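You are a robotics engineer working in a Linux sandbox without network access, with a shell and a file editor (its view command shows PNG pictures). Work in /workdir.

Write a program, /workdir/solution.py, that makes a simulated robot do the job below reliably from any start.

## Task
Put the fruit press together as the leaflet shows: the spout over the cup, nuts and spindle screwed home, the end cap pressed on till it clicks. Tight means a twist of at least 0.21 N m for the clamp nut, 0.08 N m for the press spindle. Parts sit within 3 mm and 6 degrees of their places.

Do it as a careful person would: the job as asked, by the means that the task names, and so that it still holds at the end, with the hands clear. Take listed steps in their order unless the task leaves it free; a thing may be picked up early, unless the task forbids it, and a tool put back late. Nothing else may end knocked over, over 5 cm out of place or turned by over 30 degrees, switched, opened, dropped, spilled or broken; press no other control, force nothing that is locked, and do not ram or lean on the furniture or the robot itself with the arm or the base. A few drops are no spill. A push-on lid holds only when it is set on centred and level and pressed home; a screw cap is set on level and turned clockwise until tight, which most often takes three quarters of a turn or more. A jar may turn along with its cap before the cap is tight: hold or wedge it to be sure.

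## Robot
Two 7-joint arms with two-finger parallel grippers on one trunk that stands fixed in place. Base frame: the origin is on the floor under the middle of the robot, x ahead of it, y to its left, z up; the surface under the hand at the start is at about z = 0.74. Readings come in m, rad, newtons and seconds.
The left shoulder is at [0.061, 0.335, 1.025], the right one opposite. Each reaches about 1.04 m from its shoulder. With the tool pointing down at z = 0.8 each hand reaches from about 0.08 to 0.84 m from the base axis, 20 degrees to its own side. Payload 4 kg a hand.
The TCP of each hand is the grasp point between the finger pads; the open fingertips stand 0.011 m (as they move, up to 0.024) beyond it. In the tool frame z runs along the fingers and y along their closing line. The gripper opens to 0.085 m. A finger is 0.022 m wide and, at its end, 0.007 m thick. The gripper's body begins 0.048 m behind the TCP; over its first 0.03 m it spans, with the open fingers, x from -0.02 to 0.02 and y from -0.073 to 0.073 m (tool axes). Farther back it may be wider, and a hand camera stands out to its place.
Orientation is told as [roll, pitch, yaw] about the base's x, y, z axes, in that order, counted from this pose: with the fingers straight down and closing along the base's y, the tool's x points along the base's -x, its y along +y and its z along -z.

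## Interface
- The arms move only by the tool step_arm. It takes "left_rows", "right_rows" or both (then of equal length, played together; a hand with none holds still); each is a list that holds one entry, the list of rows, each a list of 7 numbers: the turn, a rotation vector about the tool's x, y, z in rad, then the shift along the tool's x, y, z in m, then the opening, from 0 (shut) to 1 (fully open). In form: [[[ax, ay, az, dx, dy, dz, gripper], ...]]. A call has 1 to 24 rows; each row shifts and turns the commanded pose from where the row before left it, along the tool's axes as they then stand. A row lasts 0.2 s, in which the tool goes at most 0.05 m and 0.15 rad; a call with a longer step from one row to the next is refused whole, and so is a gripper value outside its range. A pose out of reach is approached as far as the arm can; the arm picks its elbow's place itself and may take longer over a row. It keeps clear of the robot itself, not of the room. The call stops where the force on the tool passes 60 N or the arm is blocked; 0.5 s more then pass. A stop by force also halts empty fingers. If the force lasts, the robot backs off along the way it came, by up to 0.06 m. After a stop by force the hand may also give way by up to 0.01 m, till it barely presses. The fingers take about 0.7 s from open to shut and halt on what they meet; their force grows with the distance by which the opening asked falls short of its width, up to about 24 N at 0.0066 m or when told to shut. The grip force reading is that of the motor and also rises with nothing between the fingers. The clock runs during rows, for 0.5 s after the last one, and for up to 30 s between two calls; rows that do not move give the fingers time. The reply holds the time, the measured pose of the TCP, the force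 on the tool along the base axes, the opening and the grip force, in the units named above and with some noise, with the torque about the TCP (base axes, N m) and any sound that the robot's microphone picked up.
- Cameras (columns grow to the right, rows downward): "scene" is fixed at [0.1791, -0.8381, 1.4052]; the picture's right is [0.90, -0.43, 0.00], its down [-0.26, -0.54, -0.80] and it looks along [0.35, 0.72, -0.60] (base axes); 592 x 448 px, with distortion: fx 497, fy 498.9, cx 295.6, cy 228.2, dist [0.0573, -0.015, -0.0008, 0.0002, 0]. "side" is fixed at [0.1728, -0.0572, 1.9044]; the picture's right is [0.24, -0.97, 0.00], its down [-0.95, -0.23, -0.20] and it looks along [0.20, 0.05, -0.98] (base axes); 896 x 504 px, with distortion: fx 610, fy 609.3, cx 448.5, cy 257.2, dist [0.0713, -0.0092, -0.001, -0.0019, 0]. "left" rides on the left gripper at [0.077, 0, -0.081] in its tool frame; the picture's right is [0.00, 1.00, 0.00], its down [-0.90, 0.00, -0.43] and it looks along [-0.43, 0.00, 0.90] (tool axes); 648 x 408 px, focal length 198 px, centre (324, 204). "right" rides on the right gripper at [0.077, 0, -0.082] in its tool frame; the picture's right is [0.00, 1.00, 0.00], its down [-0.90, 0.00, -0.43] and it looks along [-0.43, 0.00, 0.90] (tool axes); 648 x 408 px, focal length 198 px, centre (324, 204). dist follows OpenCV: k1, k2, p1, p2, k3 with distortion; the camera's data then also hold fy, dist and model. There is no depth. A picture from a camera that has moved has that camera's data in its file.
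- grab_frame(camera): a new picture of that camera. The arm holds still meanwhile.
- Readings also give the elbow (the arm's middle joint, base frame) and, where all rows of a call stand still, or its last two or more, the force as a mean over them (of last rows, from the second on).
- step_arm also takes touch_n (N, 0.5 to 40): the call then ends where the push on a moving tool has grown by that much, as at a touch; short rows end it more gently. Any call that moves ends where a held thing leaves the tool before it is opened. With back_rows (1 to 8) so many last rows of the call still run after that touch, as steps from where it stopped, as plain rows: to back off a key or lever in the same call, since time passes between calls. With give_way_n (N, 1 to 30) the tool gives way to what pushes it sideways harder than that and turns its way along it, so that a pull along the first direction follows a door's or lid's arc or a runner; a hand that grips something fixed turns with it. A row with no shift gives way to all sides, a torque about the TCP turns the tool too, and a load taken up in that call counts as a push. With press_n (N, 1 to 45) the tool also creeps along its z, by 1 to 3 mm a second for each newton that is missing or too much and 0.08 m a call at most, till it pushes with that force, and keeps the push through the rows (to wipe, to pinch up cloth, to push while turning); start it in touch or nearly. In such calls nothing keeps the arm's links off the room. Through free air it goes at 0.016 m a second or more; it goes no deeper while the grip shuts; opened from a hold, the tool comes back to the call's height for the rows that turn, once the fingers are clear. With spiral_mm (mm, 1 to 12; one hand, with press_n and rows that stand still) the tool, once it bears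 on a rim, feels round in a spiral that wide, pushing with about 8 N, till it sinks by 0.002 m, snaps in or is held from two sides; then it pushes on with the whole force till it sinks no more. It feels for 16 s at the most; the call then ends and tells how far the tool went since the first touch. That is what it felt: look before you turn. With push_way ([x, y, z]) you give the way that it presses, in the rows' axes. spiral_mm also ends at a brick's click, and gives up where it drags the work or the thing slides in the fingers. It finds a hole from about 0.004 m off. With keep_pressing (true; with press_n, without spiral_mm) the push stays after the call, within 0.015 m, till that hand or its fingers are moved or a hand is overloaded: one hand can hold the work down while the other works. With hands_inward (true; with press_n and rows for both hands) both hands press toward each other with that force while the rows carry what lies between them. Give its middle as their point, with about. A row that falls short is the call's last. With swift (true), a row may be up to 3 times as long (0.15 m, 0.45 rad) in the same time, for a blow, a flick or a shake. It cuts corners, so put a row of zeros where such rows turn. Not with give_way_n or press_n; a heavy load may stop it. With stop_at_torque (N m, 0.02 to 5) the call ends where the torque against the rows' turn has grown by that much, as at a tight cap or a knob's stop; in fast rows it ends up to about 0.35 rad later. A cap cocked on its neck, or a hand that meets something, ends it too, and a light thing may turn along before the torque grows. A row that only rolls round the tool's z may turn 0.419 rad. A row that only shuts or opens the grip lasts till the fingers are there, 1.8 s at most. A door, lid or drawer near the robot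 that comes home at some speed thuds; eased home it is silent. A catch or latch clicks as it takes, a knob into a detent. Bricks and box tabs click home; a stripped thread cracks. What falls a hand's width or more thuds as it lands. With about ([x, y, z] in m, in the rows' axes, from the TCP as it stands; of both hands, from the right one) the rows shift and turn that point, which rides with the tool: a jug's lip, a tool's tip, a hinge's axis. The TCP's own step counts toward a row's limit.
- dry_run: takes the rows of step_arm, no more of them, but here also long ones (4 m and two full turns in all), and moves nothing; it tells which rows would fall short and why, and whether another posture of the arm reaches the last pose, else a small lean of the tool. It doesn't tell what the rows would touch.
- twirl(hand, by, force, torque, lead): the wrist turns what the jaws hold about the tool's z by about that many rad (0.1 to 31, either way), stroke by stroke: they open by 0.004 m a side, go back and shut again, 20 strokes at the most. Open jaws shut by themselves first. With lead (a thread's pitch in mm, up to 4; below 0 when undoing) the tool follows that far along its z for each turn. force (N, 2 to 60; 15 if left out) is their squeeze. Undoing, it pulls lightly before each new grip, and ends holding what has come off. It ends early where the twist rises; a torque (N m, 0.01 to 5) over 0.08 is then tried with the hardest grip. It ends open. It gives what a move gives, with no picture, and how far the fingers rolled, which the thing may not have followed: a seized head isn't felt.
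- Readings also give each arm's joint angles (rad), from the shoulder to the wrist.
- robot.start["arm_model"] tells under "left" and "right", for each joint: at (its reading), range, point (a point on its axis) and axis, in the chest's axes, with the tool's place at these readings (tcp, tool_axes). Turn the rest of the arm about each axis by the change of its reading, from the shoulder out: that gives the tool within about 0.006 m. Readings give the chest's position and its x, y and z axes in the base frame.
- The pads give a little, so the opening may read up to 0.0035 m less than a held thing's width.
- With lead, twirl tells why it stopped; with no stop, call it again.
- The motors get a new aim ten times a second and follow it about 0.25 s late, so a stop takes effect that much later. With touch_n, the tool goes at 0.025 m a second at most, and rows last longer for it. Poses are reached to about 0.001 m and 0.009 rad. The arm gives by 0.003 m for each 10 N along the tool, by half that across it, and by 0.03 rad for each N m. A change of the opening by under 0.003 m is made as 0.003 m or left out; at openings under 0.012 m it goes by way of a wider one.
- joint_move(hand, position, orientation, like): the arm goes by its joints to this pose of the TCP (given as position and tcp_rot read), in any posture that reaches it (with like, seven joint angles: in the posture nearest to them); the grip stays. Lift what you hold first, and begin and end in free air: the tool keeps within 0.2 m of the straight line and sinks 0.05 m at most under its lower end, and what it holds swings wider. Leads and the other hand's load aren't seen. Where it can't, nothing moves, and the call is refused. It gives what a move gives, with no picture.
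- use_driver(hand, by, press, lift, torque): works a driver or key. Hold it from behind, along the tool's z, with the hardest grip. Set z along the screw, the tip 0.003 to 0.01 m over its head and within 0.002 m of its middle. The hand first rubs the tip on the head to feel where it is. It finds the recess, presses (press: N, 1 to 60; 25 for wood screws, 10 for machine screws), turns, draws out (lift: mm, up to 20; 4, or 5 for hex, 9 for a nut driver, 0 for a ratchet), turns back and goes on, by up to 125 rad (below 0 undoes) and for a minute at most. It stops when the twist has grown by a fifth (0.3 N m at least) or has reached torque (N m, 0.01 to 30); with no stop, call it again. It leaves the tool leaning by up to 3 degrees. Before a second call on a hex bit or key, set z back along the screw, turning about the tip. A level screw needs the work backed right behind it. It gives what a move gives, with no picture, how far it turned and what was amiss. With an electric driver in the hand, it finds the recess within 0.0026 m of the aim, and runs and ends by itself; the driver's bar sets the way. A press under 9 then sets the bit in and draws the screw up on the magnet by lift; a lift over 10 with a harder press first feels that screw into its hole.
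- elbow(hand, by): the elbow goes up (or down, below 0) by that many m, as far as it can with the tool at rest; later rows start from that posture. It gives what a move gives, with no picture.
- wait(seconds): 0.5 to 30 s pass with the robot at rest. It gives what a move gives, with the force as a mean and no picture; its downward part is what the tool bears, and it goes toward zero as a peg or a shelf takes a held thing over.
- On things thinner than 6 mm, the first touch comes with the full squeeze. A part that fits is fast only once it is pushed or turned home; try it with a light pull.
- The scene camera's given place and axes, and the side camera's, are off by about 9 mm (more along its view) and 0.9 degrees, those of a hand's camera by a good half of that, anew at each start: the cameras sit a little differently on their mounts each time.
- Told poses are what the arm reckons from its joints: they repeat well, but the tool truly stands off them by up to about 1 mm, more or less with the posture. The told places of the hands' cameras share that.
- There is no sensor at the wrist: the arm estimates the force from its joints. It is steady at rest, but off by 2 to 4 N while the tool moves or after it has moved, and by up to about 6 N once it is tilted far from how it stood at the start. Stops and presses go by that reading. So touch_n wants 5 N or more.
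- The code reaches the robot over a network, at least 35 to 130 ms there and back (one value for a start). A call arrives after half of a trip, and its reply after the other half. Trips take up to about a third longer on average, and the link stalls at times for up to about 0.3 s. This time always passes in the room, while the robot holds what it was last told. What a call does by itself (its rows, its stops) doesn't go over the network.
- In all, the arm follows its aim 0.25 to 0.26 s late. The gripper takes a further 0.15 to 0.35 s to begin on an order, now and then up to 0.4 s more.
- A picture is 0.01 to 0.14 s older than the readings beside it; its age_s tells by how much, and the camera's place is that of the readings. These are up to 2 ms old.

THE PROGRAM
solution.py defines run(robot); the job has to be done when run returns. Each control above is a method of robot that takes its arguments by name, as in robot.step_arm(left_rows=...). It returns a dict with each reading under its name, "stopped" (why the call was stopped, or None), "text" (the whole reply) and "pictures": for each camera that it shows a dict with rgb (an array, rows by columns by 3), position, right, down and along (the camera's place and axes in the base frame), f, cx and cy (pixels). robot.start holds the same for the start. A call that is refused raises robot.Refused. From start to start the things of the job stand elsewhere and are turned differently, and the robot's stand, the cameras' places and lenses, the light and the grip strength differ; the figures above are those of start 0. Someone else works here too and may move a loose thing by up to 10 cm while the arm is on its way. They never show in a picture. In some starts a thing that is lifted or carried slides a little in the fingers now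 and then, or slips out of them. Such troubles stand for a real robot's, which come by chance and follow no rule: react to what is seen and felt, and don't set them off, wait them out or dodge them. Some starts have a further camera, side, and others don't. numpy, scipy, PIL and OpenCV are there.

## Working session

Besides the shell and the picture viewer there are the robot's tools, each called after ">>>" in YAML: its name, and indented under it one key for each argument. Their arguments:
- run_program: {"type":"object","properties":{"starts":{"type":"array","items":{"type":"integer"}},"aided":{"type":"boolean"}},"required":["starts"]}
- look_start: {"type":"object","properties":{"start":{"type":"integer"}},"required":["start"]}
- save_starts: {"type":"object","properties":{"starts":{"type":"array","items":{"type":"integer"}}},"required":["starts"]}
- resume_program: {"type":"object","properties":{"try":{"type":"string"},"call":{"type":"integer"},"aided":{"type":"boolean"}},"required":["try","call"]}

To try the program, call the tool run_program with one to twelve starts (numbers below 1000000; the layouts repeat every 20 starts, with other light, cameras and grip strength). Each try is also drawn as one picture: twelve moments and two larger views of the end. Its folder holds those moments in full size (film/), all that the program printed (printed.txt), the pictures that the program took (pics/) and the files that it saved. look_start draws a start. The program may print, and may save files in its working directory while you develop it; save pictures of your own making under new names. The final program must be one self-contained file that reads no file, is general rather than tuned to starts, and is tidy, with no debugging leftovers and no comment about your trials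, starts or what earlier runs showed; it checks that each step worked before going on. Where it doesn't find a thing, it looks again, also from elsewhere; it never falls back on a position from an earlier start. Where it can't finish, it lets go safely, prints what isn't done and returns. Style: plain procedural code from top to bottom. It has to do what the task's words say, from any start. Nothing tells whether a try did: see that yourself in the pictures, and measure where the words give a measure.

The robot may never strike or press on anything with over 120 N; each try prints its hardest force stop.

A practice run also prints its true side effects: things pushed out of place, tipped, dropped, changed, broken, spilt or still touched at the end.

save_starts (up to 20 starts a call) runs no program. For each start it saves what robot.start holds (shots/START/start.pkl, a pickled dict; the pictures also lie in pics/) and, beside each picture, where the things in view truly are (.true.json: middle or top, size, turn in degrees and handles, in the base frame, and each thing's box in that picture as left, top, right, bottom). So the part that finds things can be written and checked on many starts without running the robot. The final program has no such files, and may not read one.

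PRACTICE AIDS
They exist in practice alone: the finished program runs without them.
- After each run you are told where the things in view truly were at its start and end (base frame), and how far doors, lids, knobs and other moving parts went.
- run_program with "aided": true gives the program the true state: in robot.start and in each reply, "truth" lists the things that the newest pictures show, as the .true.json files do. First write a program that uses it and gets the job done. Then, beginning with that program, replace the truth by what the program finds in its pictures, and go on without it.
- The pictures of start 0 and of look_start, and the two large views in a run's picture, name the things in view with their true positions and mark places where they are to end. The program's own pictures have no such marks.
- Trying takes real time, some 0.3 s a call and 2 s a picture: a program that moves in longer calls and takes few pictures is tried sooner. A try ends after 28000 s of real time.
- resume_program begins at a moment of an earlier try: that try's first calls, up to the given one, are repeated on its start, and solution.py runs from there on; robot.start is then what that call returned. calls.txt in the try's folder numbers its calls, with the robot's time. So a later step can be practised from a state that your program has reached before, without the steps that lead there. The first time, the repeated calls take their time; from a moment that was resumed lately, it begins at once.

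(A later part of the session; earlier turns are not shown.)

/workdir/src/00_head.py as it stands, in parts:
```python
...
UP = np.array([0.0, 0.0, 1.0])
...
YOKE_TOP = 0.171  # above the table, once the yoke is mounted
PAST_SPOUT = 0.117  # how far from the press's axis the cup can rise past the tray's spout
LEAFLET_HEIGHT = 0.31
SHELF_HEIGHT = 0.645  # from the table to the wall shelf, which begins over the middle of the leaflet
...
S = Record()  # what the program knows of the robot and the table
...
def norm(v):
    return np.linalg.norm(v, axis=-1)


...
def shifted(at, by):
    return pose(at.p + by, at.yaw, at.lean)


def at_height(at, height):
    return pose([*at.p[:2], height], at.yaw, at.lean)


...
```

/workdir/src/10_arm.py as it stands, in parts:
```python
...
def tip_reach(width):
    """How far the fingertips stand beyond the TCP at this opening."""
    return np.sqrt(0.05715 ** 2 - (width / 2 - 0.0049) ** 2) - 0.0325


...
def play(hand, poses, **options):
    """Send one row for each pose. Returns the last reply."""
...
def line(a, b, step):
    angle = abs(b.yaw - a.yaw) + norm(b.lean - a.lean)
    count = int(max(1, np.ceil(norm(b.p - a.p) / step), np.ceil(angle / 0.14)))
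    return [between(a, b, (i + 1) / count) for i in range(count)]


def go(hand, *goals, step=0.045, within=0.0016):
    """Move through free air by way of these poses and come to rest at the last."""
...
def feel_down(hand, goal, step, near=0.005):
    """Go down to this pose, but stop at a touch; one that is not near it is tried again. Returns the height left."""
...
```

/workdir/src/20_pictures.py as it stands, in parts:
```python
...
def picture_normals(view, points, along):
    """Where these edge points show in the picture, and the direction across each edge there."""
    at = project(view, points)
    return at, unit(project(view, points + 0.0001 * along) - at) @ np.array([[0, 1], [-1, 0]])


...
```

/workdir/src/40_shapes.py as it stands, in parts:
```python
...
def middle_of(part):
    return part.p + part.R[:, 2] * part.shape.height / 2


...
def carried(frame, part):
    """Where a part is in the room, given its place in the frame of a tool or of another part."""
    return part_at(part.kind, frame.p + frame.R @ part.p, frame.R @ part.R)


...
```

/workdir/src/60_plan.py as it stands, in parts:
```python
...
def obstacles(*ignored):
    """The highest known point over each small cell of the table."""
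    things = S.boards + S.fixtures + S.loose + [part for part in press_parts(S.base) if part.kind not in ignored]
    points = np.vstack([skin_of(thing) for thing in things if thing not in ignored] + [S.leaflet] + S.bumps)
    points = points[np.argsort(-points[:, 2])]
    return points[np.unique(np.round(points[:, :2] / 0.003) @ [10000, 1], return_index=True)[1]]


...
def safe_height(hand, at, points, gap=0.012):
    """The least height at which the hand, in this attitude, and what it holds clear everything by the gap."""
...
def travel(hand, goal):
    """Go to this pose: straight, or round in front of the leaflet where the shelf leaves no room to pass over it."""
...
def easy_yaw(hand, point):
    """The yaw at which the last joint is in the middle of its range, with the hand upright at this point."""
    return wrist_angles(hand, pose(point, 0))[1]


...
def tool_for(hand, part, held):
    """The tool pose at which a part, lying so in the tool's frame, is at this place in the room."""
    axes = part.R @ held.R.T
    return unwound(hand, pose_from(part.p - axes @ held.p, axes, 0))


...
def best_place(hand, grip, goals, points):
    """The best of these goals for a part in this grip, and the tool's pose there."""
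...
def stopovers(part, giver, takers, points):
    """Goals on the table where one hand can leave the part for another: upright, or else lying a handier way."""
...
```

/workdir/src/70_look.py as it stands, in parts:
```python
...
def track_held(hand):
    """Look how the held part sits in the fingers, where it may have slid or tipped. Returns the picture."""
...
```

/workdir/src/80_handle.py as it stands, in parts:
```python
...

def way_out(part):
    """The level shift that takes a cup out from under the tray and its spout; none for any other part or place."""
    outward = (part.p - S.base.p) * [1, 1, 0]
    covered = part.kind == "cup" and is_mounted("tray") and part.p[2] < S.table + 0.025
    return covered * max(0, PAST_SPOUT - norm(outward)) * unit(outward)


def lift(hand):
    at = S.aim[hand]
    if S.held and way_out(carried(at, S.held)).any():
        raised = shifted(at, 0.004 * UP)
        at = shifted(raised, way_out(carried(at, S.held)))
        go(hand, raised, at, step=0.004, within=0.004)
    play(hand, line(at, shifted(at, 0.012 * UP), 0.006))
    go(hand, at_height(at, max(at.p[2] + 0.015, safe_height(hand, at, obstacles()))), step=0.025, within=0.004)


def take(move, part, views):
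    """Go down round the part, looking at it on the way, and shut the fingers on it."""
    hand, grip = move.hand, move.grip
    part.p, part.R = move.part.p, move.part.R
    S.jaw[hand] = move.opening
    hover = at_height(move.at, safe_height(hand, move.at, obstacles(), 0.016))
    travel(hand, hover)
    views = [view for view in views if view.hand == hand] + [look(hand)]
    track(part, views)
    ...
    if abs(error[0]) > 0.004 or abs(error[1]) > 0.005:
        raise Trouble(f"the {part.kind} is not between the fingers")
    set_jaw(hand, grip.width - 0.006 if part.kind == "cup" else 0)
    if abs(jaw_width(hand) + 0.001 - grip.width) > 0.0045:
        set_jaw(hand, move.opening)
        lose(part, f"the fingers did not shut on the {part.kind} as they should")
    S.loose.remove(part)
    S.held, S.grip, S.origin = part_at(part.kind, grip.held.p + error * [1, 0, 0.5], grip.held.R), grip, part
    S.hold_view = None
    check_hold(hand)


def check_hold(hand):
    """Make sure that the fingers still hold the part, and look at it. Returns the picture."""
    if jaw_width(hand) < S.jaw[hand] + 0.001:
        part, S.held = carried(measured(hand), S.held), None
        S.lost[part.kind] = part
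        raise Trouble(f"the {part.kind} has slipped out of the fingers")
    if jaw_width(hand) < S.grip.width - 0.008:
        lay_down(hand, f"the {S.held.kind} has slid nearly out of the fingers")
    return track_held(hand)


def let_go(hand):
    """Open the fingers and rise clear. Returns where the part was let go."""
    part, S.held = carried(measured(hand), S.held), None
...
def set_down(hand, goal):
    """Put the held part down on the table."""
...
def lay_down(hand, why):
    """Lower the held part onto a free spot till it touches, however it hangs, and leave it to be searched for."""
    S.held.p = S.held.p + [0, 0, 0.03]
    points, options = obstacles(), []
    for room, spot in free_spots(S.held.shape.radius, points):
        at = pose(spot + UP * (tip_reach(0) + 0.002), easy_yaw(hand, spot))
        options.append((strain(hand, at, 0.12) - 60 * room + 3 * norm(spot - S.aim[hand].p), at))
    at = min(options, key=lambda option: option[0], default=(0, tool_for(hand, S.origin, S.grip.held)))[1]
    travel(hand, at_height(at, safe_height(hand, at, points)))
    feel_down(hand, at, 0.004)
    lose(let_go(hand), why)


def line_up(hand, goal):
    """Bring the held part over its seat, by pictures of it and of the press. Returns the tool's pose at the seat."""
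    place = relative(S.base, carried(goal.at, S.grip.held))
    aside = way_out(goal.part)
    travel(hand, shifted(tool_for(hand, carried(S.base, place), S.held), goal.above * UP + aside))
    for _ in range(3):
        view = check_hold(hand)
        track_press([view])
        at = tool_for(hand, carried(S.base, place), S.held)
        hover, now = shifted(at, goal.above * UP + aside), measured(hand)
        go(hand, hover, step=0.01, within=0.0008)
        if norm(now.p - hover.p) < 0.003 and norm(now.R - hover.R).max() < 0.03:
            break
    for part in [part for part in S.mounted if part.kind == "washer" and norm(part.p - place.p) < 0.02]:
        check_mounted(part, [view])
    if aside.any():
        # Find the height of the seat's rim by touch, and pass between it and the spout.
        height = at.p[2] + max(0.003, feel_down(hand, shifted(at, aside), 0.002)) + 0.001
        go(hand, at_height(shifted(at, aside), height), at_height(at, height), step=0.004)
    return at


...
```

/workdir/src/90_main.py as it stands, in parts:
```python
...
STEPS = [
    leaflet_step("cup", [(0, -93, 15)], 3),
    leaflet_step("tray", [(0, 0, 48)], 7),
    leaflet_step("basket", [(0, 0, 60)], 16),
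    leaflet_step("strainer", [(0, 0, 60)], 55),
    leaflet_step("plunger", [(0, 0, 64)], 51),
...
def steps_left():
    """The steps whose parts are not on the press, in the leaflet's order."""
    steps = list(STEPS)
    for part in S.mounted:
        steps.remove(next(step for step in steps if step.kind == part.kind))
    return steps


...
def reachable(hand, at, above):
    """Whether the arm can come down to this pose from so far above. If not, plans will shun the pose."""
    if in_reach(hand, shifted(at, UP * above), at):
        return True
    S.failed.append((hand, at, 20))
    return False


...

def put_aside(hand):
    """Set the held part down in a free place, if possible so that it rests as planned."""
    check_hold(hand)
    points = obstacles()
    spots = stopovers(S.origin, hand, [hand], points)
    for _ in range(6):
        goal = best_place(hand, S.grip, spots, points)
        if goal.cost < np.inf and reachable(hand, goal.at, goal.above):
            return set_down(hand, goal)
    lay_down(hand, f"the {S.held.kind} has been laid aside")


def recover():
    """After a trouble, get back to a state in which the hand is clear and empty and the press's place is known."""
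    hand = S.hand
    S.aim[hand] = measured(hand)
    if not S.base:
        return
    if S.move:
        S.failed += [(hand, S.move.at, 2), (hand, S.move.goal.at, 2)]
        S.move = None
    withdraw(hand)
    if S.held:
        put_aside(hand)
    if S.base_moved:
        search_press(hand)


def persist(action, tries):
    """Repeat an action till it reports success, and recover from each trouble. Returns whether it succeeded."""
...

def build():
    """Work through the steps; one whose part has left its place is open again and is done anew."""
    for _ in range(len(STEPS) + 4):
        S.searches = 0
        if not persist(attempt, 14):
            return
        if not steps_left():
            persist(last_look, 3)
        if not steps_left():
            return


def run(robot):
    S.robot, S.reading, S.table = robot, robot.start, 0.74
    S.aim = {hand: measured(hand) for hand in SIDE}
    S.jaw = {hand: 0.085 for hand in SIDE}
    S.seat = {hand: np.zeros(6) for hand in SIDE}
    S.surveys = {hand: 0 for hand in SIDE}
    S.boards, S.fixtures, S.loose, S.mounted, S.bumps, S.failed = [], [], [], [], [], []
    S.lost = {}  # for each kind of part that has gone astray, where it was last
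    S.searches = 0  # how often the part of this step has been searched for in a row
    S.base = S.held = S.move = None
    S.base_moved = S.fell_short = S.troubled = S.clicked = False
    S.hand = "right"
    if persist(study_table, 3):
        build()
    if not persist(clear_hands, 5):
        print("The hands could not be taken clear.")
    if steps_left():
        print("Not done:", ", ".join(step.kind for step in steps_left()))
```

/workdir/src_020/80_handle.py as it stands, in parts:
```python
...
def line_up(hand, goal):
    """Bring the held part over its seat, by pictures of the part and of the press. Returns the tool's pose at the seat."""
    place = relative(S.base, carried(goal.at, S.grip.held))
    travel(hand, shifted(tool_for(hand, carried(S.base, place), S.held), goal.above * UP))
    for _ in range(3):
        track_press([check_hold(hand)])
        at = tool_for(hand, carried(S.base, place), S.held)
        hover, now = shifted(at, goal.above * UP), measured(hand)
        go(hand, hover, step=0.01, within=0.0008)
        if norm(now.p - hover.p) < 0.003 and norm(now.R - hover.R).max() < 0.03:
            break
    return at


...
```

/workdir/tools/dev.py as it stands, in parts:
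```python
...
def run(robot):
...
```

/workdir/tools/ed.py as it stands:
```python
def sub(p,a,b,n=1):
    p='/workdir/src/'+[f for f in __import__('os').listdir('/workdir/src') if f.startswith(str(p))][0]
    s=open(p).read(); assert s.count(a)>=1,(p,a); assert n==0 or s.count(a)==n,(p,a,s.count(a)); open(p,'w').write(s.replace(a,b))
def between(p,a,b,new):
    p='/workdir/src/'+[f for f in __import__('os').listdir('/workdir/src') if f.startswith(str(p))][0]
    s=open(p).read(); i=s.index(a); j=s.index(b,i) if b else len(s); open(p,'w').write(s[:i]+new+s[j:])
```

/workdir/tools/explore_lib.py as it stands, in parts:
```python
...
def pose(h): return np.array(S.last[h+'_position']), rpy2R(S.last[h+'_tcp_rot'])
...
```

```bash
cd /workdir; cat src/70_look.py; cat tools/dev.py; cat tools/lab3.py
```

```text
# ---------------------------------------------------------------- looking

SURVEY = [(0.39, 0.50, 0.98, 0.6, 0), (0.40, 0.30, 0.98, 0.3, 0), (0.40, 0.10, 0.98, 0, 0), (0.44, 0.08, 1.04, 0, -0.5),
          (0.56, 0.06, 1.04, 0, 0), (0.60, 0.26, 1.04, 0.2, 0), (0.60, 0.48, 1.04, 0.4, 0), (0.56, 0.36, 1.04, PI, 0),
          (0.48, 0.16, 1.04, PI, 0), (0.46, 0.08, 1.04, PI, -0.5), (0.44, 0.12, 1.04, PI / 2, -0.3)]
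TWO_SIDES = [(-0.01, 0.05), (-0.01, -0.05)]
ALL_SIDES = [(-0.01, 0.07), (-0.1, 0), (-0.01, -0.07), (0.03, 0)]
AROUND = [(-0.02, 0.1), (-0.09, 0.04), (-0.09, -0.04), (-0.02, -0.1), (0.05, 0)]


def home_of(hand):
    return pose([0.36, SIDE[hand] * 0.62, 1.08], SIDE[hand] * PI / 2)


def unfold(hand):
    """From high over the table, go home and give the arm a plain posture there."""
    home = home_of(hand)
    try:
        command("joint_move", hand=hand, position=home.p.tolist(), orientation=[0, 0, home.yaw],
                like=[-0.76, 0.26, 0, 1.45, 0, 1.43, 2.33])
        S.aim[hand] = measured(hand)
    except Trouble:
        pass
    go(hand, home)


def park(hand):
    """Take the hand up and out to its own side."""
    home = home_of(hand)
    if norm(S.aim[hand].p - home.p) < 0.01:
        return
    if S.base:
        travel(hand, home)
    else:
        go(hand, at_height(S.aim[hand], max(home.p[2], S.aim[hand].p[2])))
    unfold(hand)


def use(hand):
    """Make this the working hand, with the other one out of its way."""
    S.hand = "left" if hand == "right" else "right"
    park(S.hand)
    S.hand = hand
    S.jaw[hand] = max(S.jaw[hand], 0.05)


def look(hand):
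    view = snap(hand)
    view.blockers = [carried(view, S.held)] if S.held else []
    return view


def look_round(hand, point, offsets, height, yaw=None):
    """Pictures of this point from places round it, given in the tool's x and y.

    If no yaw is given, a new one is chosen at which the hand gets nearest to these places."""
    points, rounds = obstacles(), []
    for yaw in [yaw] if yaw is not None else S.aim[hand].yaw + 0.7 + np.arange(6) * PI / 3:
        middle = pose(point + UP * height, yaw)
        wanted = [unwound(hand, shifted(middle, middle.R @ [x, y, 0])) for x, y in offsets]
        places = [viewpoint(hand, at, points) for at in wanted]
        cost = sum(norm(at.p - place.p) + 0.004 * wrist_angles(hand, place)[1] ** 2
                   for at, place in zip(wanted, places))
        rounds.append((cost, places))
    views = []
    for place in min(rounds, key=lambda option: option[0])[1]:
        travel(hand, place)
        views.append(look(hand))
    return views


def survey(hand):
    """Pictures of this hand's half of the table, from other places each time."""
    use(hand)
    S.jaw[hand], side, views = 0.085, SIDE[hand], []
    park(hand)
    aside = 0.02 * (heading(2.4 * S.surveys[hand]) - heading(0))
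    S.surveys[hand] += 1
    for x, y, z, yaw, lean in SURVEY:
        at = pose(aside + [x, 0.06 + side * y, z], side * yaw, [0, lean, 0])
        travel(hand, viewpoint(hand, at, obstacles())) if S.base else go(hand, at)
        views.append(look(hand))
    park(hand)
    return views


def study_table():
    """Survey the table with both hands, calibrate their cameras, and find the boards, the leaflet and the parts."""
    seen_by = {hand: survey(hand) for hand in SIDE}
    pairs = {hand: matches(seen_by[hand]) for hand in SIDE}
    for hand in SIDE:
        calibrate(hand, seen_by[hand], pairs[hand])
    views = seen_by["left"] + seen_by["right"]
    stack = survey_stack(views, *TABLE_PATCH)
    map_table(stack)
    map_leaflet(np.vstack([triangulate(*pair) for pair in pairs["left"] + pairs["right"]]))
    S.boards = find("board", 2, views, stack, [])
    bases = find("base", 1, views, stack, [])
    if not bases:
        raise Trouble("the press base is not to be seen")
    S.base, S.fixtures = bases[0], find_fixtures(views)
    S.loose = find_all(views, stack, [step.kind for step in STEPS], [S.base])
    return True


def look_wide(hand, place):
    """Pictures of the patch of table round this place, from new sides each time."""
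    use(hand)
    return look_round(hand, np.array([*place[:2], S.table]), AROUND, 0.17)


def stack_round(place, views):
    return survey_stack(views, place[:2] - 0.18, place[:2] + 0.18)


def rub_out(views, loose):
    """Blank the leaflet, the mounted parts and the edges of all known things, so that none is taken for a lost part."""
    press = press_parts(S.base)
    for view in views:
        strokes = [edges_in(view, thing, press[1:]) for thing in S.boards + S.fixtures + [S.base] + loose]
        points, along = (np.vstack(half) for half in zip(*strokes))
        ends = project(view, points[:, None] + along[:, None] * [[-3 * MM], [3 * MM]])
        cv2.polylines(view.clear, ends.round().astype(np.int32), False, 0, 4)
        for body in [S.leaflet] + [skin_of(part) for part in press[1:]]:
            pixels = project(view, body[(body - view.c) @ view.C[:, 2] > 0.02]).round().astype(np.int32)
            if len(pixels):
                cv2.fillConvexPoly(view.clear, cv2.convexHull(pixels), 0)
                cv2.polylines(view.clear, [cv2.convexHull(pixels)], True, 0, 4)
        view.edges, view.blockers = view.edges * view.clear[..., None], press[:1]


def is_mounted(kind):
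    return any(part.kind == kind for part in S.mounted)


def lying_on_yoke(kind, views):
    """The best guesses for a small part that lies on top of the yoke."""
    if not is_mounted("yoke") or kind not in ("washer", "nut", "cap"):
        return []
    places = [np.array([x * MM, y * MM, YOKE_TOP]) for x in range(-96, 97, 8) for y in (-8, 0, 8)]
    ways = [carried(S.base, part_at(kind, place, np.eye(3))) for place in places
            if all(norm(place - part.p) > 0.018 for part in S.mounted if part.kind != "yoke")]
    return sorted((fit(way, views, [0.5, 0.5, 0, 0, 0, 0]) for way in ways), key=score_of)[-3:]


def certainty(part, views):
    """The part's score, cut by how little of it these pictures show."""
    seen = sum(len(edges_in(view, part)[0]) for view in views)
    return part.score * seen / (seen + len(part.shape.points))


def search_near(kind, place, seats):
    """Look for a thing round the place where it was last: in one of these seats, on the press or on the table."""
    views = look_wide(nearer_hand(place), place)
    on_yoke = lying_on_yoke(kind, views)
    for view in views:
        view.blockers = press_parts(S.base)
    on_press = [fit(way, views, [0.3, 0.3, 1, 0.3, 0.3, 0]) for way in [goal.part for goal in seats] + on_yoke]
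    found = [(certainty(part, views), part) for part in on_press
             if part.score > LOOKS[kind][0] and right_colour(part, views)]
    rub_out(views, S.loose)
    stack = stack_round(place, views)
    found += [(certainty(part, views), part) for lying in postures(kind)
              for part in sightings(kind, 1, views, stack, S.loose + press_parts(S.base)[1:], lying)]
    sure, best = max(found, key=lambda option: option[0], default=(0, None))
    return [best] if sure > 0.65 * LOOKS[kind][0] else []


def search_press(hand):
    """Find the press again, with all that is mounted on it, round the place where it was."""
    views = look_wide(hand, S.base.p)
    found = [fit(guess, views, [1, 1, 0, 0, 0, 1], edges_of=press_edges)
             for guess in guesses("base", stack_round(S.base.p, views), False, True, 5)]
    if not found or max(map(score_of, found)) < 0.3:
        raise Trouble("the press is not to be seen")
    S.base, S.base_moved = max(found, key=score_of), False


def loose_parts(kind):
    return [part for part in S.loose if part.kind == kind]


def search(kind, seats):
    """Look for a part that is not where it was: near there, then over the whole table.

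    Every third search goes straight to the whole table, so that things that only look like it can't lead it off."""
    S.searches += 1
    if astray(kind) and S.searches % 3:
        S.loose += search_near(kind, middle_of(S.lost[kind]), seats)
    if loose_parts(kind):
        return
    views = survey("left") + survey("right")
    rub_out(views, [])
    stack, on_press = survey_stack(views, *TABLE_PATCH), press_parts(S.base)[1:]
    S.loose, S.searches = find_all(views, stack, [step.kind for step in steps_left()], on_press), 0
    # If it is still missing, the next close look is at the press, or by turns at the thing that is most like it.
    S.lost[kind] = part_at(kind, S.base.p + 0.05 * heading(2.4 * S.surveys["left"]), np.eye(3))
    if not loose_parts(kind) and S.surveys["left"] % 2:
        S.lost[kind] = (find(kind, 1, views, stack, S.loose + on_press, slack=0.3) or [S.lost[kind]])[0]


def lose(part, why):
    """Forget where a loose part is, so that the next try begins with a search."""
    S.loose.remove(part)
    S.lost[part.kind] = part
    raise Trouble(why)


def in_view(part, views):
    """Whether the newest picture that should show the part still has it where it is thought to be."""
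    view = next((view for view in views[::-1] if len(edges_in(view, part)[0]) > 15), views[-1])
    return fit(part, [view], [0.1, 0.1, 0, 0, 0, 0], 1.5 * MM).score > 0.5 * LOOKS[part.kind][0]


def track(part, views, fitting=refit):
    """Bring a loose part's place up to date from new pictures."""
    by_press = norm((part.p - S.base.p)[:2]) < 0.16
    for view in views:
        view.blockers = press_parts(S.base) if by_press else []
    found = fitting(part, views)
    if not in_view(found, views):
        lose(part, f"the {part.kind} is not where it was")
    part.p, part.R = found.p, found.R


def press_edges(view, base):
    """The edges of the base and the yoke, as far as the parts on the press leave them in sight."""
    parts = press_parts(base)
    edges = [edges_in(view, part, [other for other in parts if other is not part])
             for part in parts if part.kind in ("base", "yoke")]
    return [np.vstack(half) for half in zip(*edges)]


def track_press(views):
    """Make sure that the press is where it was. Pictures from an upright hand also bring its place up to date."""
    base = fit(S.base, views, [1, 1, 0, 0, 0, 0.2 * (len(views) > 1)], edges_of=press_edges)
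    if base.score > 0.2:
        S.base = base if views[0].R[2, 2] < -0.87 else S.base
    elif sum(len(press_edges(view, S.base)[0]) for view in views) > 90:
        S.base_moved = True
        raise Trouble("the press is not where it was")


def check_mounted(part, views):
    """Make sure that a mounted part which stands free is still there, if these pictures show its place well."""
    place = carried(S.base, part)
    others = [S.base] + [carried(S.base, other) for other in S.mounted if other is not part]
    views = [Record(**{**vars(view), "blockers": view.blockers + others}) for view in views]
    if sum(len(edges_in(view, place)[0]) for view in views) < 30:
        return
    if fit(place, views, [0.1, 0.1, 0, 0, 0, 0], 1.5 * MM).score < 0.25 or not right_colour(place, views, slack=0.4):
        S.mounted.remove(part)
        S.lost[part.kind] = place
        raise Trouble(f"the {part.kind} is no longer in its place")


def has_slid(view, before):
    """Whether the held part shows higher or lower in this picture than in the one before."""
    mask = np.zeros_like(view.clear)
    cv2.fillConvexPoly(mask, cv2.convexHull(project(view, skin_of(S.held)).round().astype(np.int32)), 1)
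    mask = (mask & view.clear) > 0
    shifts = np.arange(-10, 26)
    agreement = [np.sum(np.roll(view.edges, shift, 0)[mask] * before.edges[mask]) for shift in shifts]
    return abs(shifts[np.argmax(agreement)]) > 1 or max(agreement) < 0.12 * np.sum(before.edges[mask] ** 2)


def track_held(hand):
    """Look how the held part sits in the fingers, where it may have slid or tipped. Returns the picture."""
    view = snap(hand)
    local = Record(**vars(view))
    local.p, local.R = np.zeros(3), np.eye(3)
    seat_camera(local, S.seat[hand])
    held, down, turns = S.held, -view.R[2], 0.1 * (S.held.kind in KEYED)
    if not S.hold_view:
        S.held, S.hold_view = fit(held, [local], [0.3, 0.1, 0, 0, 0, turns]), local
    elif has_slid(local, S.hold_view):
        free = [0.02 + abs(down[0]), 0.02, 1, 0.1, 0.5, turns]
        ways = [part_at(held.kind, held.p + down * drop, held.R) for drop in np.arange(0, 0.013, 0.004)]
        S.held, S.hold_view = max((fit(way, [local], free) for way in ways), key=score_of), local
    view.blockers = [carried(view, S.held)]
    return view


# ---- development hooks
import pickle as _pk, time as _tm, traceback as _tb
np.set_printoptions(suppress=True, precision=1, linewidth=200)
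_views, _file, _truth, _t0 = [], open('log.txt', 'w'), [], _tm.time()
_NAMES = {'press base':'base','juice cup':'cup','juice tray':'tray','press basket':'basket','strainer disc':'strainer','plunger':'plunger','yoke bar':'yoke','hand wheel':'wheel','spacer sleeve':'sleeve','thick washer':'washer','press spindle':'spindle','end cap':'cap','clamp nut':'nut'}
def _say(*a): print(f"[{S.reading['t']:.0f}|{len(_views) - 1}]", *a, file=_file, flush=True)
_print = print
def print(*a, **k):
    _print(*a, **k) if k or not str(a[0]).endswith('is in place') else None
    if not k: _say('##', *a)
def _plain(x):
    if isinstance(x, Record): return {'__rec': {k: _plain(v) for k, v in vars(x).items() if k not in ('shape', 'robot', 'reading', 'move', 'hold_view')}}
    if isinstance(x, dict): return {k: _plain(v) for k, v in x.items()}
    if isinstance(x, (list, tuple)): return type(x)(_plain(v) for v in x)
    return x.copy() if isinstance(x, np.ndarray) else x
def _rich(x):
    if isinstance(x, dict) and '__rec' in x:
        r = Record(**{k: _rich(v) for k, v in x['__rec'].items()})
        if hasattr(r, 'kind') and hasattr(r, 'R'): r.shape = SHAPES[r.kind]
        return r
    if isinstance(x, dict): return {k: _rich(v) for k, v in x.items()}
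    if isinstance(x, (list, tuple)): return type(x)(_rich(v) for v in x)
    return x
def _vs(part):
    c = [t for t in _truth if _NAMES.get(t['name']) == part.kind]
    s = f"{part.kind}@{part.p * 1e3} tilt {np.degrees(tilt_of(part)):.0f} s{part.score:.2f}"
    if not c: return s
    mid = lambda t: np.array(t['centre']) + spin(np.radians(t['yaw'])) @ [0, {'base': 0.03, 'tray': 0.014}.get(part.kind, 0), 0]
    t = min(c, key=lambda t: norm(mid(t) - middle_of(part)))
    return s + f" err{(middle_of(part) - mid(t)) * 1e3} T{t['tilt']}" + (f" dyaw{np.degrees(wrap(yaw_of(part.R) - np.radians(t['yaw']), PI)):.1f}" if part.kind in KEYED else '')
def _wrap(name, after=None, before=None):
    f = globals()[name]
    def g(*a, **k):
        if before: before(*a, **k)
        r = f(*a, **k)
        if after: after(r, *a, **k)
        return r
    globals()[name] = g
def _cmd(r, name, **a):
    if name == 'grab_frame':
        _truth[:] = r.get('truth', []); h = a['camera']; pic = dict(r['pictures'][h]); pic['rgb'] = cv2.imencode('.png', pic['rgb'])[1]
        _views.append(dict(hand=h, picture=pic, position=S.reading[h + '_position'], width=jaw_width(h), t=S.reading['t'], truth=list(_truth), tag=[f.name for f in _tb.extract_stack() if f.name in ('survey', 'take', 'check_seat', 'line_up', 'set_down', 'search_near', 'recover', 'attempt', 'screw_home', 'last_look')][-1:],
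                           state=_plain({k: getattr(S, k) for k in ('base', 'mounted', 'held', 'loose', 'boards', 'seat', 'fixtures', 'lost')})))
    elif name == 'twirl' or 'press_n' in a or r.get('heard') or (r['stopped'] and 'as much as was asked' not in r['stopped']):
        h = a.get('hand') or ('left' if 'left_rows' in a else 'right')
        extra = [l[:230] for l in r['text'].split('\n') if not l.startswith(('left_', 'right_', 'chest', 't:')) and 'joints allow' not in l]
        _say('  ', name, {k: v for k, v in a.items() if k in ('press_n', 'spiral_mm', 'by')}, np.array(r[h + '_position']) * 1e3, 'F', r[h + '_ft_force'], 'Tz', r[h + '_torque'][2], 'w', r[h + '_gripper_width'], extra)
_wrap('command', _cmd)
def _move(m, part, step):
    g = m.grip; _say('plan', _vs(part), m.hand, 'seat' if m.goal.seat else f'RELAY {m.goal.at.p * 1e3}', f"c{m.cost:.1f} lean{np.degrees(norm(m.at.lean)):.0f}/{np.degrees(norm(m.goal.at.lean)):.0f} yaw{np.degrees(m.at.yaw):.0f}/{np.degrees(m.goal.at.yaw):.0f} st{g.number},{np.degrees(g.pitch):.0f},{g.style[3]*1e3:.0f},{g.style[4]*1e3:.0f} o{(m.opening-g.width)*1e3:.0f}")
_wrap('choose_move', _move)
_wrap('track', lambda r, part, views, *a: _say('  track', _vs(part), f'last {fit(part, views[-1:], [0.1, 0.1, 0, 0, 0, 0], 1.5 * MM).score:.2f}'))
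_wrap('track_press', lambda r, views: _say('  press', _vs(S.base)))
_wrap('track_held', lambda view, hand: _say('  held', _vs(carried(view, S.held)), 'off', (S.held.p - S.grip.held.p) * 1e3, f'w{view.width * 1e3:.1f}'))
_wrap('has_slid', lambda r, *a: r and _say('  SLID'))
_wrap('feel_down', lambda r, hand, goal, step, **k: _say(f'  feel left {r * 1e3:.1f}', 'xy', (measured(hand).p - goal.p)[:2] * 1e3, 'F', S.reading[hand + '_ft_force'], 'stop' if S.reading['stopped'] else ''))
_wrap('check_seat', lambda r, hand, part, seat: _say('  seat', r, _vs(part), 'miss', (part.p - carried(S.base, seat).p) * 1e3))
def _cm(part, views):
    place = carried(S.base, part); others = [S.base] + [carried(S.base, o) for o in S.mounted if o is not part]
    vs = [Record(**{**vars(v), 'blockers': v.blockers + others}) for v in views]
    _say('  mounted?', _vs(place), sum(len(edges_in(v, place)[0]) for v in vs), f"{fit(place, vs, [0.1, 0.1, 0, 0, 0, 0], 1.5 * MM).score:.2f}", right_colour(place, vs), right_colour(place, vs, 0.5))
_wrap('check_mounted', None, _cm)
_wrap('search_near', lambda r, kind, *a: _say('  search_near', kind, [_vs(p) for p in r]))
_wrap('find', lambda r, kind, *a, **k: _say('  find', kind, [_vs(p) for p in r]) if S.base else None)
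def _state():
    step = steps_left()[0]
    _pk.dump(_plain(S), open(f"state_{S.reading['t']:.1f}.pkl", 'wb')); _say(f"== attempt {step.kind} t={S.reading['t']:.2f} real {_tm.time() - _t0:.0f}")
_wrap('attempt', None, _state)
_screw, _seat = screw_home, check_seat
def screw_home(hand, at, step): return True if _QUICK and step.kind == 'nut' else _screw(hand, at, step)
def check_seat(hand, part, seat): return True if _QUICK and part.kind == 'nut' else _seat(hand, part, seat)
_run = run
def run(robot):
    try:
        if _RESUME:
            vars(S).update(vars(_rich(_pk.load(open(_RESUME, 'rb'))))); S.robot, S.reading, S.move, S.fell_short = robot, robot.start, None, False
            if not hasattr(S, 'fixtures'): S.fixtures = [p for p in S.loose if p.kind == 'stand']; S.loose = [p for p in S.loose if p.kind != 'stand']
            if not isinstance(S.lost, dict): S.lost = {S.lost.kind: S.lost} if S.lost else {}
            S.searches = getattr(S, 'searches', 0); build(); persist(clear_hands, 5)
        else:
            _run(robot)
    except Exception:
        _say(_tb.format_exc()); _print(_tb.format_exc()[-600:])
    _say('end'); _pk.dump(_views, open('views.pkl', 'wb'))
_RESUME = None
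_QUICK = True


# ---- lab: let go of some parts on the way to the press
_line_up, _plan, _rng = line_up, None, None
def line_up(hand, goal):
    global _plan, _rng
    if _plan is None:
        _rng = np.random.default_rng(int(S.base.p[0] * 50) * 100 + int(abs(S.base.p[1]) * 50) + _SEED)
        _plan = [s.kind for s in steps_left() if _rng.random() < (0.3 if s in STEPS[:5] else 0.55)]; _say('LAB plan', _plan)
    if S.held.kind in _plan:
        _plan.remove(S.held.kind)
        path = path_over(hand, [S.aim[hand], shifted(goal.at, goal.above * UP)], obstacles())
        k = int(_rng.uniform(0.05, 0.7) * len(path))
        go(hand, *path[:k + 1]); set_jaw(hand, min(0.085, S.grip.width + 0.012))
        part, S.held = carried(measured(hand), S.held), None; S.lost[part.kind] = part
        raise Trouble(f'LAB drop {part.kind} at {relative(S.base, part).p * 1e3}')
    return _line_up(hand, goal)
_SEED = 0
```

```bash
cd /workdir; cp -r src src_034; python - <<'EOF'
exec(open('tools/ed.py').read())
sub('00','PAST_SPOUT = 0.117  # how far from the press\'s axis the cup can rise past the tray\'s spout\n','')
between('80','def way_out(part):','def take(','''def lift(hand):
    at = S.aim[hand]
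    play(hand, line(at, shifted(at, 0.012 * UP), 0.006))
    go(hand, at_height(at, max(at.p[2] + 0.015, safe_height(hand, at, obstacles()))), step=0.025, within=0.004)


''')
sub('80','''    aside = way_out(goal.part)
    travel(hand, shifted(tool_for(hand, carried(S.base, place), S.held), goal.above * UP + aside))''','''    travel(hand, shifted(tool_for(hand, carried(S.base, place), S.held), goal.above * UP))''')
sub('80','shifted(at, goal.above * UP + aside), measured','shifted(at, goal.above * UP), measured')
between('80','    if aside.any():','    return at\n','')
sub('80','''    S.hold_view = None
    check_hold(hand)''','''    S.hold_view, S.fumbles = None, 0
    check_hold(hand)''')
sub('80','''        lay_down(hand, f"the {S.held.kind} has slid nearly out of the fingers")
    return track_held(hand)
''','''        lay_down(hand, f"the {S.held.kind} has slid nearly out of the fingers")
    view = track_held(hand)
    if norm(S.held.R[:, 2] - S.grip.held.R[:, 2]) > 0.5:
        lay_down(hand, f"the {S.held.kind} has tipped in the fingers")
    return view
''')
sub('80','''        at = pose(spot + UP * (tip_reach(0) + 0.002), easy_yaw(hand, spot))
        options.append''','''        at = pose(spot + UP * (tip_reach(0) + 0.002), easy_yaw(hand, spot))
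        at = shifted(at, (spot - middle_of(carried(at, S.held))) * [1, 1, 0])
        options.append''')
sub('80','''    travel(hand, at_height(at, safe_height(hand, at, points)))
    feel_down(hand, at, 0.004)''','''    S.failed.append((hand, at, 2))
    travel(hand, at_height(at, safe_height(hand, at, points)))
    feel_down(hand, at, 0.004)''')
between('90','def put_aside(hand):','def recover(','''def put_aside(hand):
    """Set the held part down in a free place: if possible so that it rests as planned, else however it hangs."""
    S.fumbles += 1
    check_hold(hand)
    points = obstacles()
    spots = stopovers(S.origin, hand, [hand], points)
    for _ in range(6 if S.fumbles < 3 else 0):
        goal = best_place(hand, S.grip, spots, points)
        if goal.cost < np.inf and reachable(hand, goal.at, goal.above):
            return set_down(hand, goal)
    lay_down(hand, f"the {S.held.kind} has been laid aside")


''')
between('90','def build():','def run(','''def build():
    """Work through the steps; one whose part has left its place is open again and is done anew."""
    for _ in range(len(STEPS) + 4):
        S.searches = 0
        if not persist(attempt, 14):
            return
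        if not steps_left():
            persist(last_look, 3)
            return


''')
sub('90','''    S.base = S.held = S.move = None
''','''    S.fumbles = 0  # how often the held part was to be put aside
    S.base = S.held = S.move = None
''')
EOF
grep -n "way_out\|PAST_SPOUT\|is_mounted" src/*.py; cat src/*.py | awk 'length>120'; sed -n 1,40p src/20_pictures.py >/dev/null; cat src/20_pictures.py src/30_calibrate.py
```

```text
src/70_look.py:134:def is_mounted(kind):
src/70_look.py:140:    if not is_mounted("yoke") or kind not in ("washer", "nut", "cap"):


# ---------------------------------------------------------------- pictures

def hand_boxes(width):
    """The hand as boxes in the tool frame: least and greatest x, y and z. The first two are the pads."""
    inner, tip = width / 2 / MM, tip_reach(width) / MM
    half = [(-11, inner, tip - 37, 11, inner + 7.5, tip),
            (-11, inner, tip - 37, 11, inner + 13, tip - 6),
            (-11, inner, tip - 37, 11, inner + 17, tip - 11),
            (-14, inner, tip - 55, 14, inner + 22, tip - 17),
            (-19, inner, tip - 70, 19, inner + 31, tip - 42),
            (-14, inner, tip - 70, 14, 46 + 0.65 * inner, tip - 52),
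            (-20, 0, -110, 20, 67 + inner / 6, tip - 62)]
    boxes = [b for x0, y0, z0, x1, y1, z1 in half for b in ((x0, y0, z0, x1, y1, z1), (x0, -y1, z0, x1, -y0, z1))]
    boxes += [(-20, -45, -110, 20, 45, -46), (-40, -45, -160, 40, 45, -76), (30, -26, -130, 104, 26, -74),
              (-56, -19, -160, -30, 19, -80), (-49, -30, -370, 49, 30, -140), (-30, -49, -370, 30, 49, -140)]
    return np.array(boxes).reshape(-1, 2, 3) * MM


def corners_of(boxes):
    return np.where(np.indices((2, 2, 2)).reshape(3, 8).T, boxes[..., 1:, :], boxes[..., :1, :])


def seat_camera(view, seat):
    view.c = view.p + view.R @ (CAMERA_PLACE + seat[:3])
    view.C = view.R @ turn(seat[3:]) @ CAMERA_AXES


def project(view, points):
    d = (points - view.c) @ view.C
    return d[..., :2] / np.maximum(d[..., 2:], 1e-3) * view.f + view.centre


def rays(view, pixels):
    flat = (pixels - view.centre) / view.f
    return unit(np.concatenate([flat, np.ones_like(flat[..., :1])], -1) @ view.C.T)


def sample(image, pixels):
    """The image between its pixels; pixels is a 2-D array of (column, row) pairs."""
    return cv2.remap(image, pixels.astype(np.float32), None, cv2.INTER_LINEAR)


def edge_field(tone, valid, blur=0.7):
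    """Edges of light and of hue as doubled-angle vectors, up to 1 long on the crest of a clear edge."""
    light = tone.mean(2, keepdims=True)
    total = 0
    for image, width in ((tone, blur), ((tone - light) / (light + 0.3), 1.3 * blur)):
        soft = cv2.GaussianBlur(image, (0, 0), width)
        gx, gy = cv2.Scharr(soft, -1, 1, 0) / 32, cv2.Scharr(soft, -1, 0, 1) / 32
        field = np.dstack([np.sum(gx * gx - gy * gy, 2), np.sum(2 * gx * gy, 2)])
        power = np.hypot(field[..., 0], field[..., 1])
        grain = 6 * np.percentile(power[valid], 35) + 3e-5
        total = total + field / (cv2.dilate(power, np.ones((3, 3))) + grain)[..., None]
    return total / np.maximum(1.3, np.hypot(total[..., :1], total[..., 1:]))


def tone_of(view):
    """The picture with its brightness and colour cast taken out."""
    return np.sqrt(view.rgb / view.white)


def make_view(hand, picture, position, width):
    axes = np.stack([picture["right"], picture["down"], picture["along"]], 1) @ CAMERA_AXES.T
    view = Record(hand=hand, rgb=picture["rgb"], p=np.array(position), R=Rotation.from_matrix(axes).as_matrix(),
                  f=picture["f"], centre=np.array([picture["cx"], picture["cy"]]) - 0.5, width=width, blockers=[])
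    seat_camera(view, S.seat[hand])
    view.clear = np.zeros(view.rgb.shape[:2], np.uint8)
    view.clear[3:-3, 3:-3] = 1
    for box in hand_boxes(width)[:15]:
        outline = project(view, view.p + corners_of(box) @ view.R.T).round().astype(np.int32)
        cv2.fillConvexPoly(view.clear, cv2.convexHull(outline), 0)
    view.clear = cv2.erode(view.clear, np.ones((5, 5)))
    view.white = np.maximum(np.percentile(view.rgb[view.clear > 0], 80, axis=0), 1).astype(np.float32)
    view.edges = edge_field(tone_of(view), view.clear > 0)
    return view


def snap(hand):
    picture = command("grab_frame", camera=hand)["pictures"][hand]
    return make_view(hand, picture, S.reading[hand + "_position"], jaw_width(hand))


def shown(view, points):
    """Which of these points lie in the picture and not behind the hand."""
    u, v = np.moveaxis(project(view, points).round().clip(0, [647, 407]).astype(int), -1, 0)
    return (view.clear[v, u] > 0) & ((points - view.c) @ view.C[:, 2] > 0.02)


def doubled(direction):
    x, y = direction[..., 0], direction[..., 1]
    return np.stack([x * x - y * y, 2 * x * y], -1)


def picture_normals(view, points, along):
    """Where these edge points show in the picture, and the direction across each edge there."""
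    at = project(view, points)
    return at, unit(project(view, points + 0.0001 * along) - at) @ np.array([[0, 1], [-1, 0]])


def path_points(path, spacing):
    """Points spread along a chain of straight lines, and the direction of the line at each."""
    points, along = [], []
    for a, b in zip(path, path[1:]):
        count = int(np.ceil(norm(b - a) / spacing))
        points += [a + (b - a) * (i + 0.5) / count for i in range(count)]
        along += [unit(b - a)] * count
    return np.array(points), np.array(along)


# ---------------------------------------------------------------- calibration

def from_above(view):
    """The picture as a camera in the same place would take it looking straight down, x down and y to the right."""
    middle = np.round(PLAN_FOCUS * 0.4 * view.C[:2, 2]) - PLAN_SIZE / 2
    slopes = (np.stack(np.mgrid[:PLAN_SIZE, :PLAN_SIZE], -1) + middle) / PLAN_FOCUS
    points = view.c + 0.3 * np.dstack([slopes, -np.ones(slopes.shape[:2])])
    pixels = project(view, points).astype(np.float32)
    return Record(tone=cv2.remap(tone_of(view), pixels, None, cv2.INTER_CUBIC), valid=shown(view, points),
                  pixels=pixels, slopes=slopes)


def features(view):
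    plan = from_above(view)
    grey = (plan.tone.mean(2) ** 2 * 190).clip(0, 255).astype(np.uint8)
    sift = cv2.SIFT_create(1500, contrastThreshold=0.02, enable_precise_upscale=True)
    keys, codes = sift.detectAndCompute(grey, cv2.erode(plan.valid.astype(np.uint8), np.ones((9, 9))))
    return sample(plan.pixels, np.array([[key.pt for key in keys] + [(0, 0)]]))[0, :-1], codes


def matches(views):
    found, pairs = [features(view) for view in views], []
    for i, j in zip(*np.triu_indices(len(views), 1)):
        if norm(views[i].c - views[j].c) > 0.04 and min(len(found[i][0]), len(found[j][0])) > 5:
            good = [a for a, b in cv2.BFMatcher().knnMatch(found[i][1], found[j][1], k=2)
                    if a.distance < 0.7 * b.distance]
            if len(good) > 5:
                pairs.append((views[i], views[j], found[i][0][[a.queryIdx for a in good]],
                              found[j][0][[a.trainIdx for a in good]]))
    return pairs


def ray_misses(a, b, in_a, in_b):
    """By how many pixels the rays of matched features miss each other."""
    stride = unit(b.c - a.c)
    across_a, across_b = np.cross(stride, rays(a, in_a)), np.cross(stride, rays(b, in_b))
    return a.f * np.sum(across_a * rays(b, in_b), 1) / np.hypot(norm(across_a), norm(across_b))


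def find_pads(views):
    """A corner of each finger pad, in space and in the picture, from pictures with the same opening."""
    view = views[0]
    edges = edge_field(sum(map(tone_of, views)) / len(views), view.clear > 0)
    corners, pixels = [], []
    for side in (1, -1):
        path = np.array([(8.7, 7.5, 0), (8.7, 0, 0), (-10.5, 0.3, 0), (-11, 0.3, -20)]) * MM
        path = (path + [0, view.width / 2, tip_reach(view.width)]) * [1, side, 1]
        at, across = picture_normals(view, *path_points(view.p + path @ view.R.T, 1.2 * MM))
        shift = np.zeros(2)
        for step in (0.7, 0.05):
            shifts = shift + step * np.stack(np.mgrid[-45:46, -45:46], -1).reshape(-1, 2)
            shift = shifts[np.sum(sample(edges, at + shifts[:, None]) * doubled(across), (1, 2)).argmax()]
        corners.append(view.p + view.R @ path[1])
        pixels.append(project(view, corners[-1]) + shift)
    return np.array(corners), np.array(pixels)


def calibrate(hand, views, pairs):
    """Find how the camera sits on the hand, from features seen from several places and from the finger pads."""
    def misses(seat, corners, pixels):
        for view in views:
            seat_camera(view, seat)
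        one, other = project(views[0], corners) - pixels
        near = np.tile(np.append(one + other, one - other) / 4, 200)
        return np.concatenate([ray_misses(*pair) for pair in pairs] + [near, seat * 20])

    for scale in (5, 1.5, 0.4):
        S.seat[hand] = least_squares(misses, S.seat[hand], args=find_pads(views),
                                     loss="cauchy", f_scale=scale, x_scale=MM).x


def triangulate(a, b, in_a, in_b):
    """The points in space that two pictures agree on."""
    ray_a, ray_b = rays(a, in_a), rays(b, in_b)
    across = np.cross(ray_a, ray_b)
    depth = np.sum(np.cross(b.c - a.c, ray_b) * across, 1) / (norm(across) ** 2 + 1e-12)
    good = (abs(ray_misses(a, b, in_a, in_b)) < 0.6) & (norm(across) > 0.15) & (depth > 0.1) & (depth < 0.7)
    return (a.c + depth[:, None] * ray_a)[good]
```

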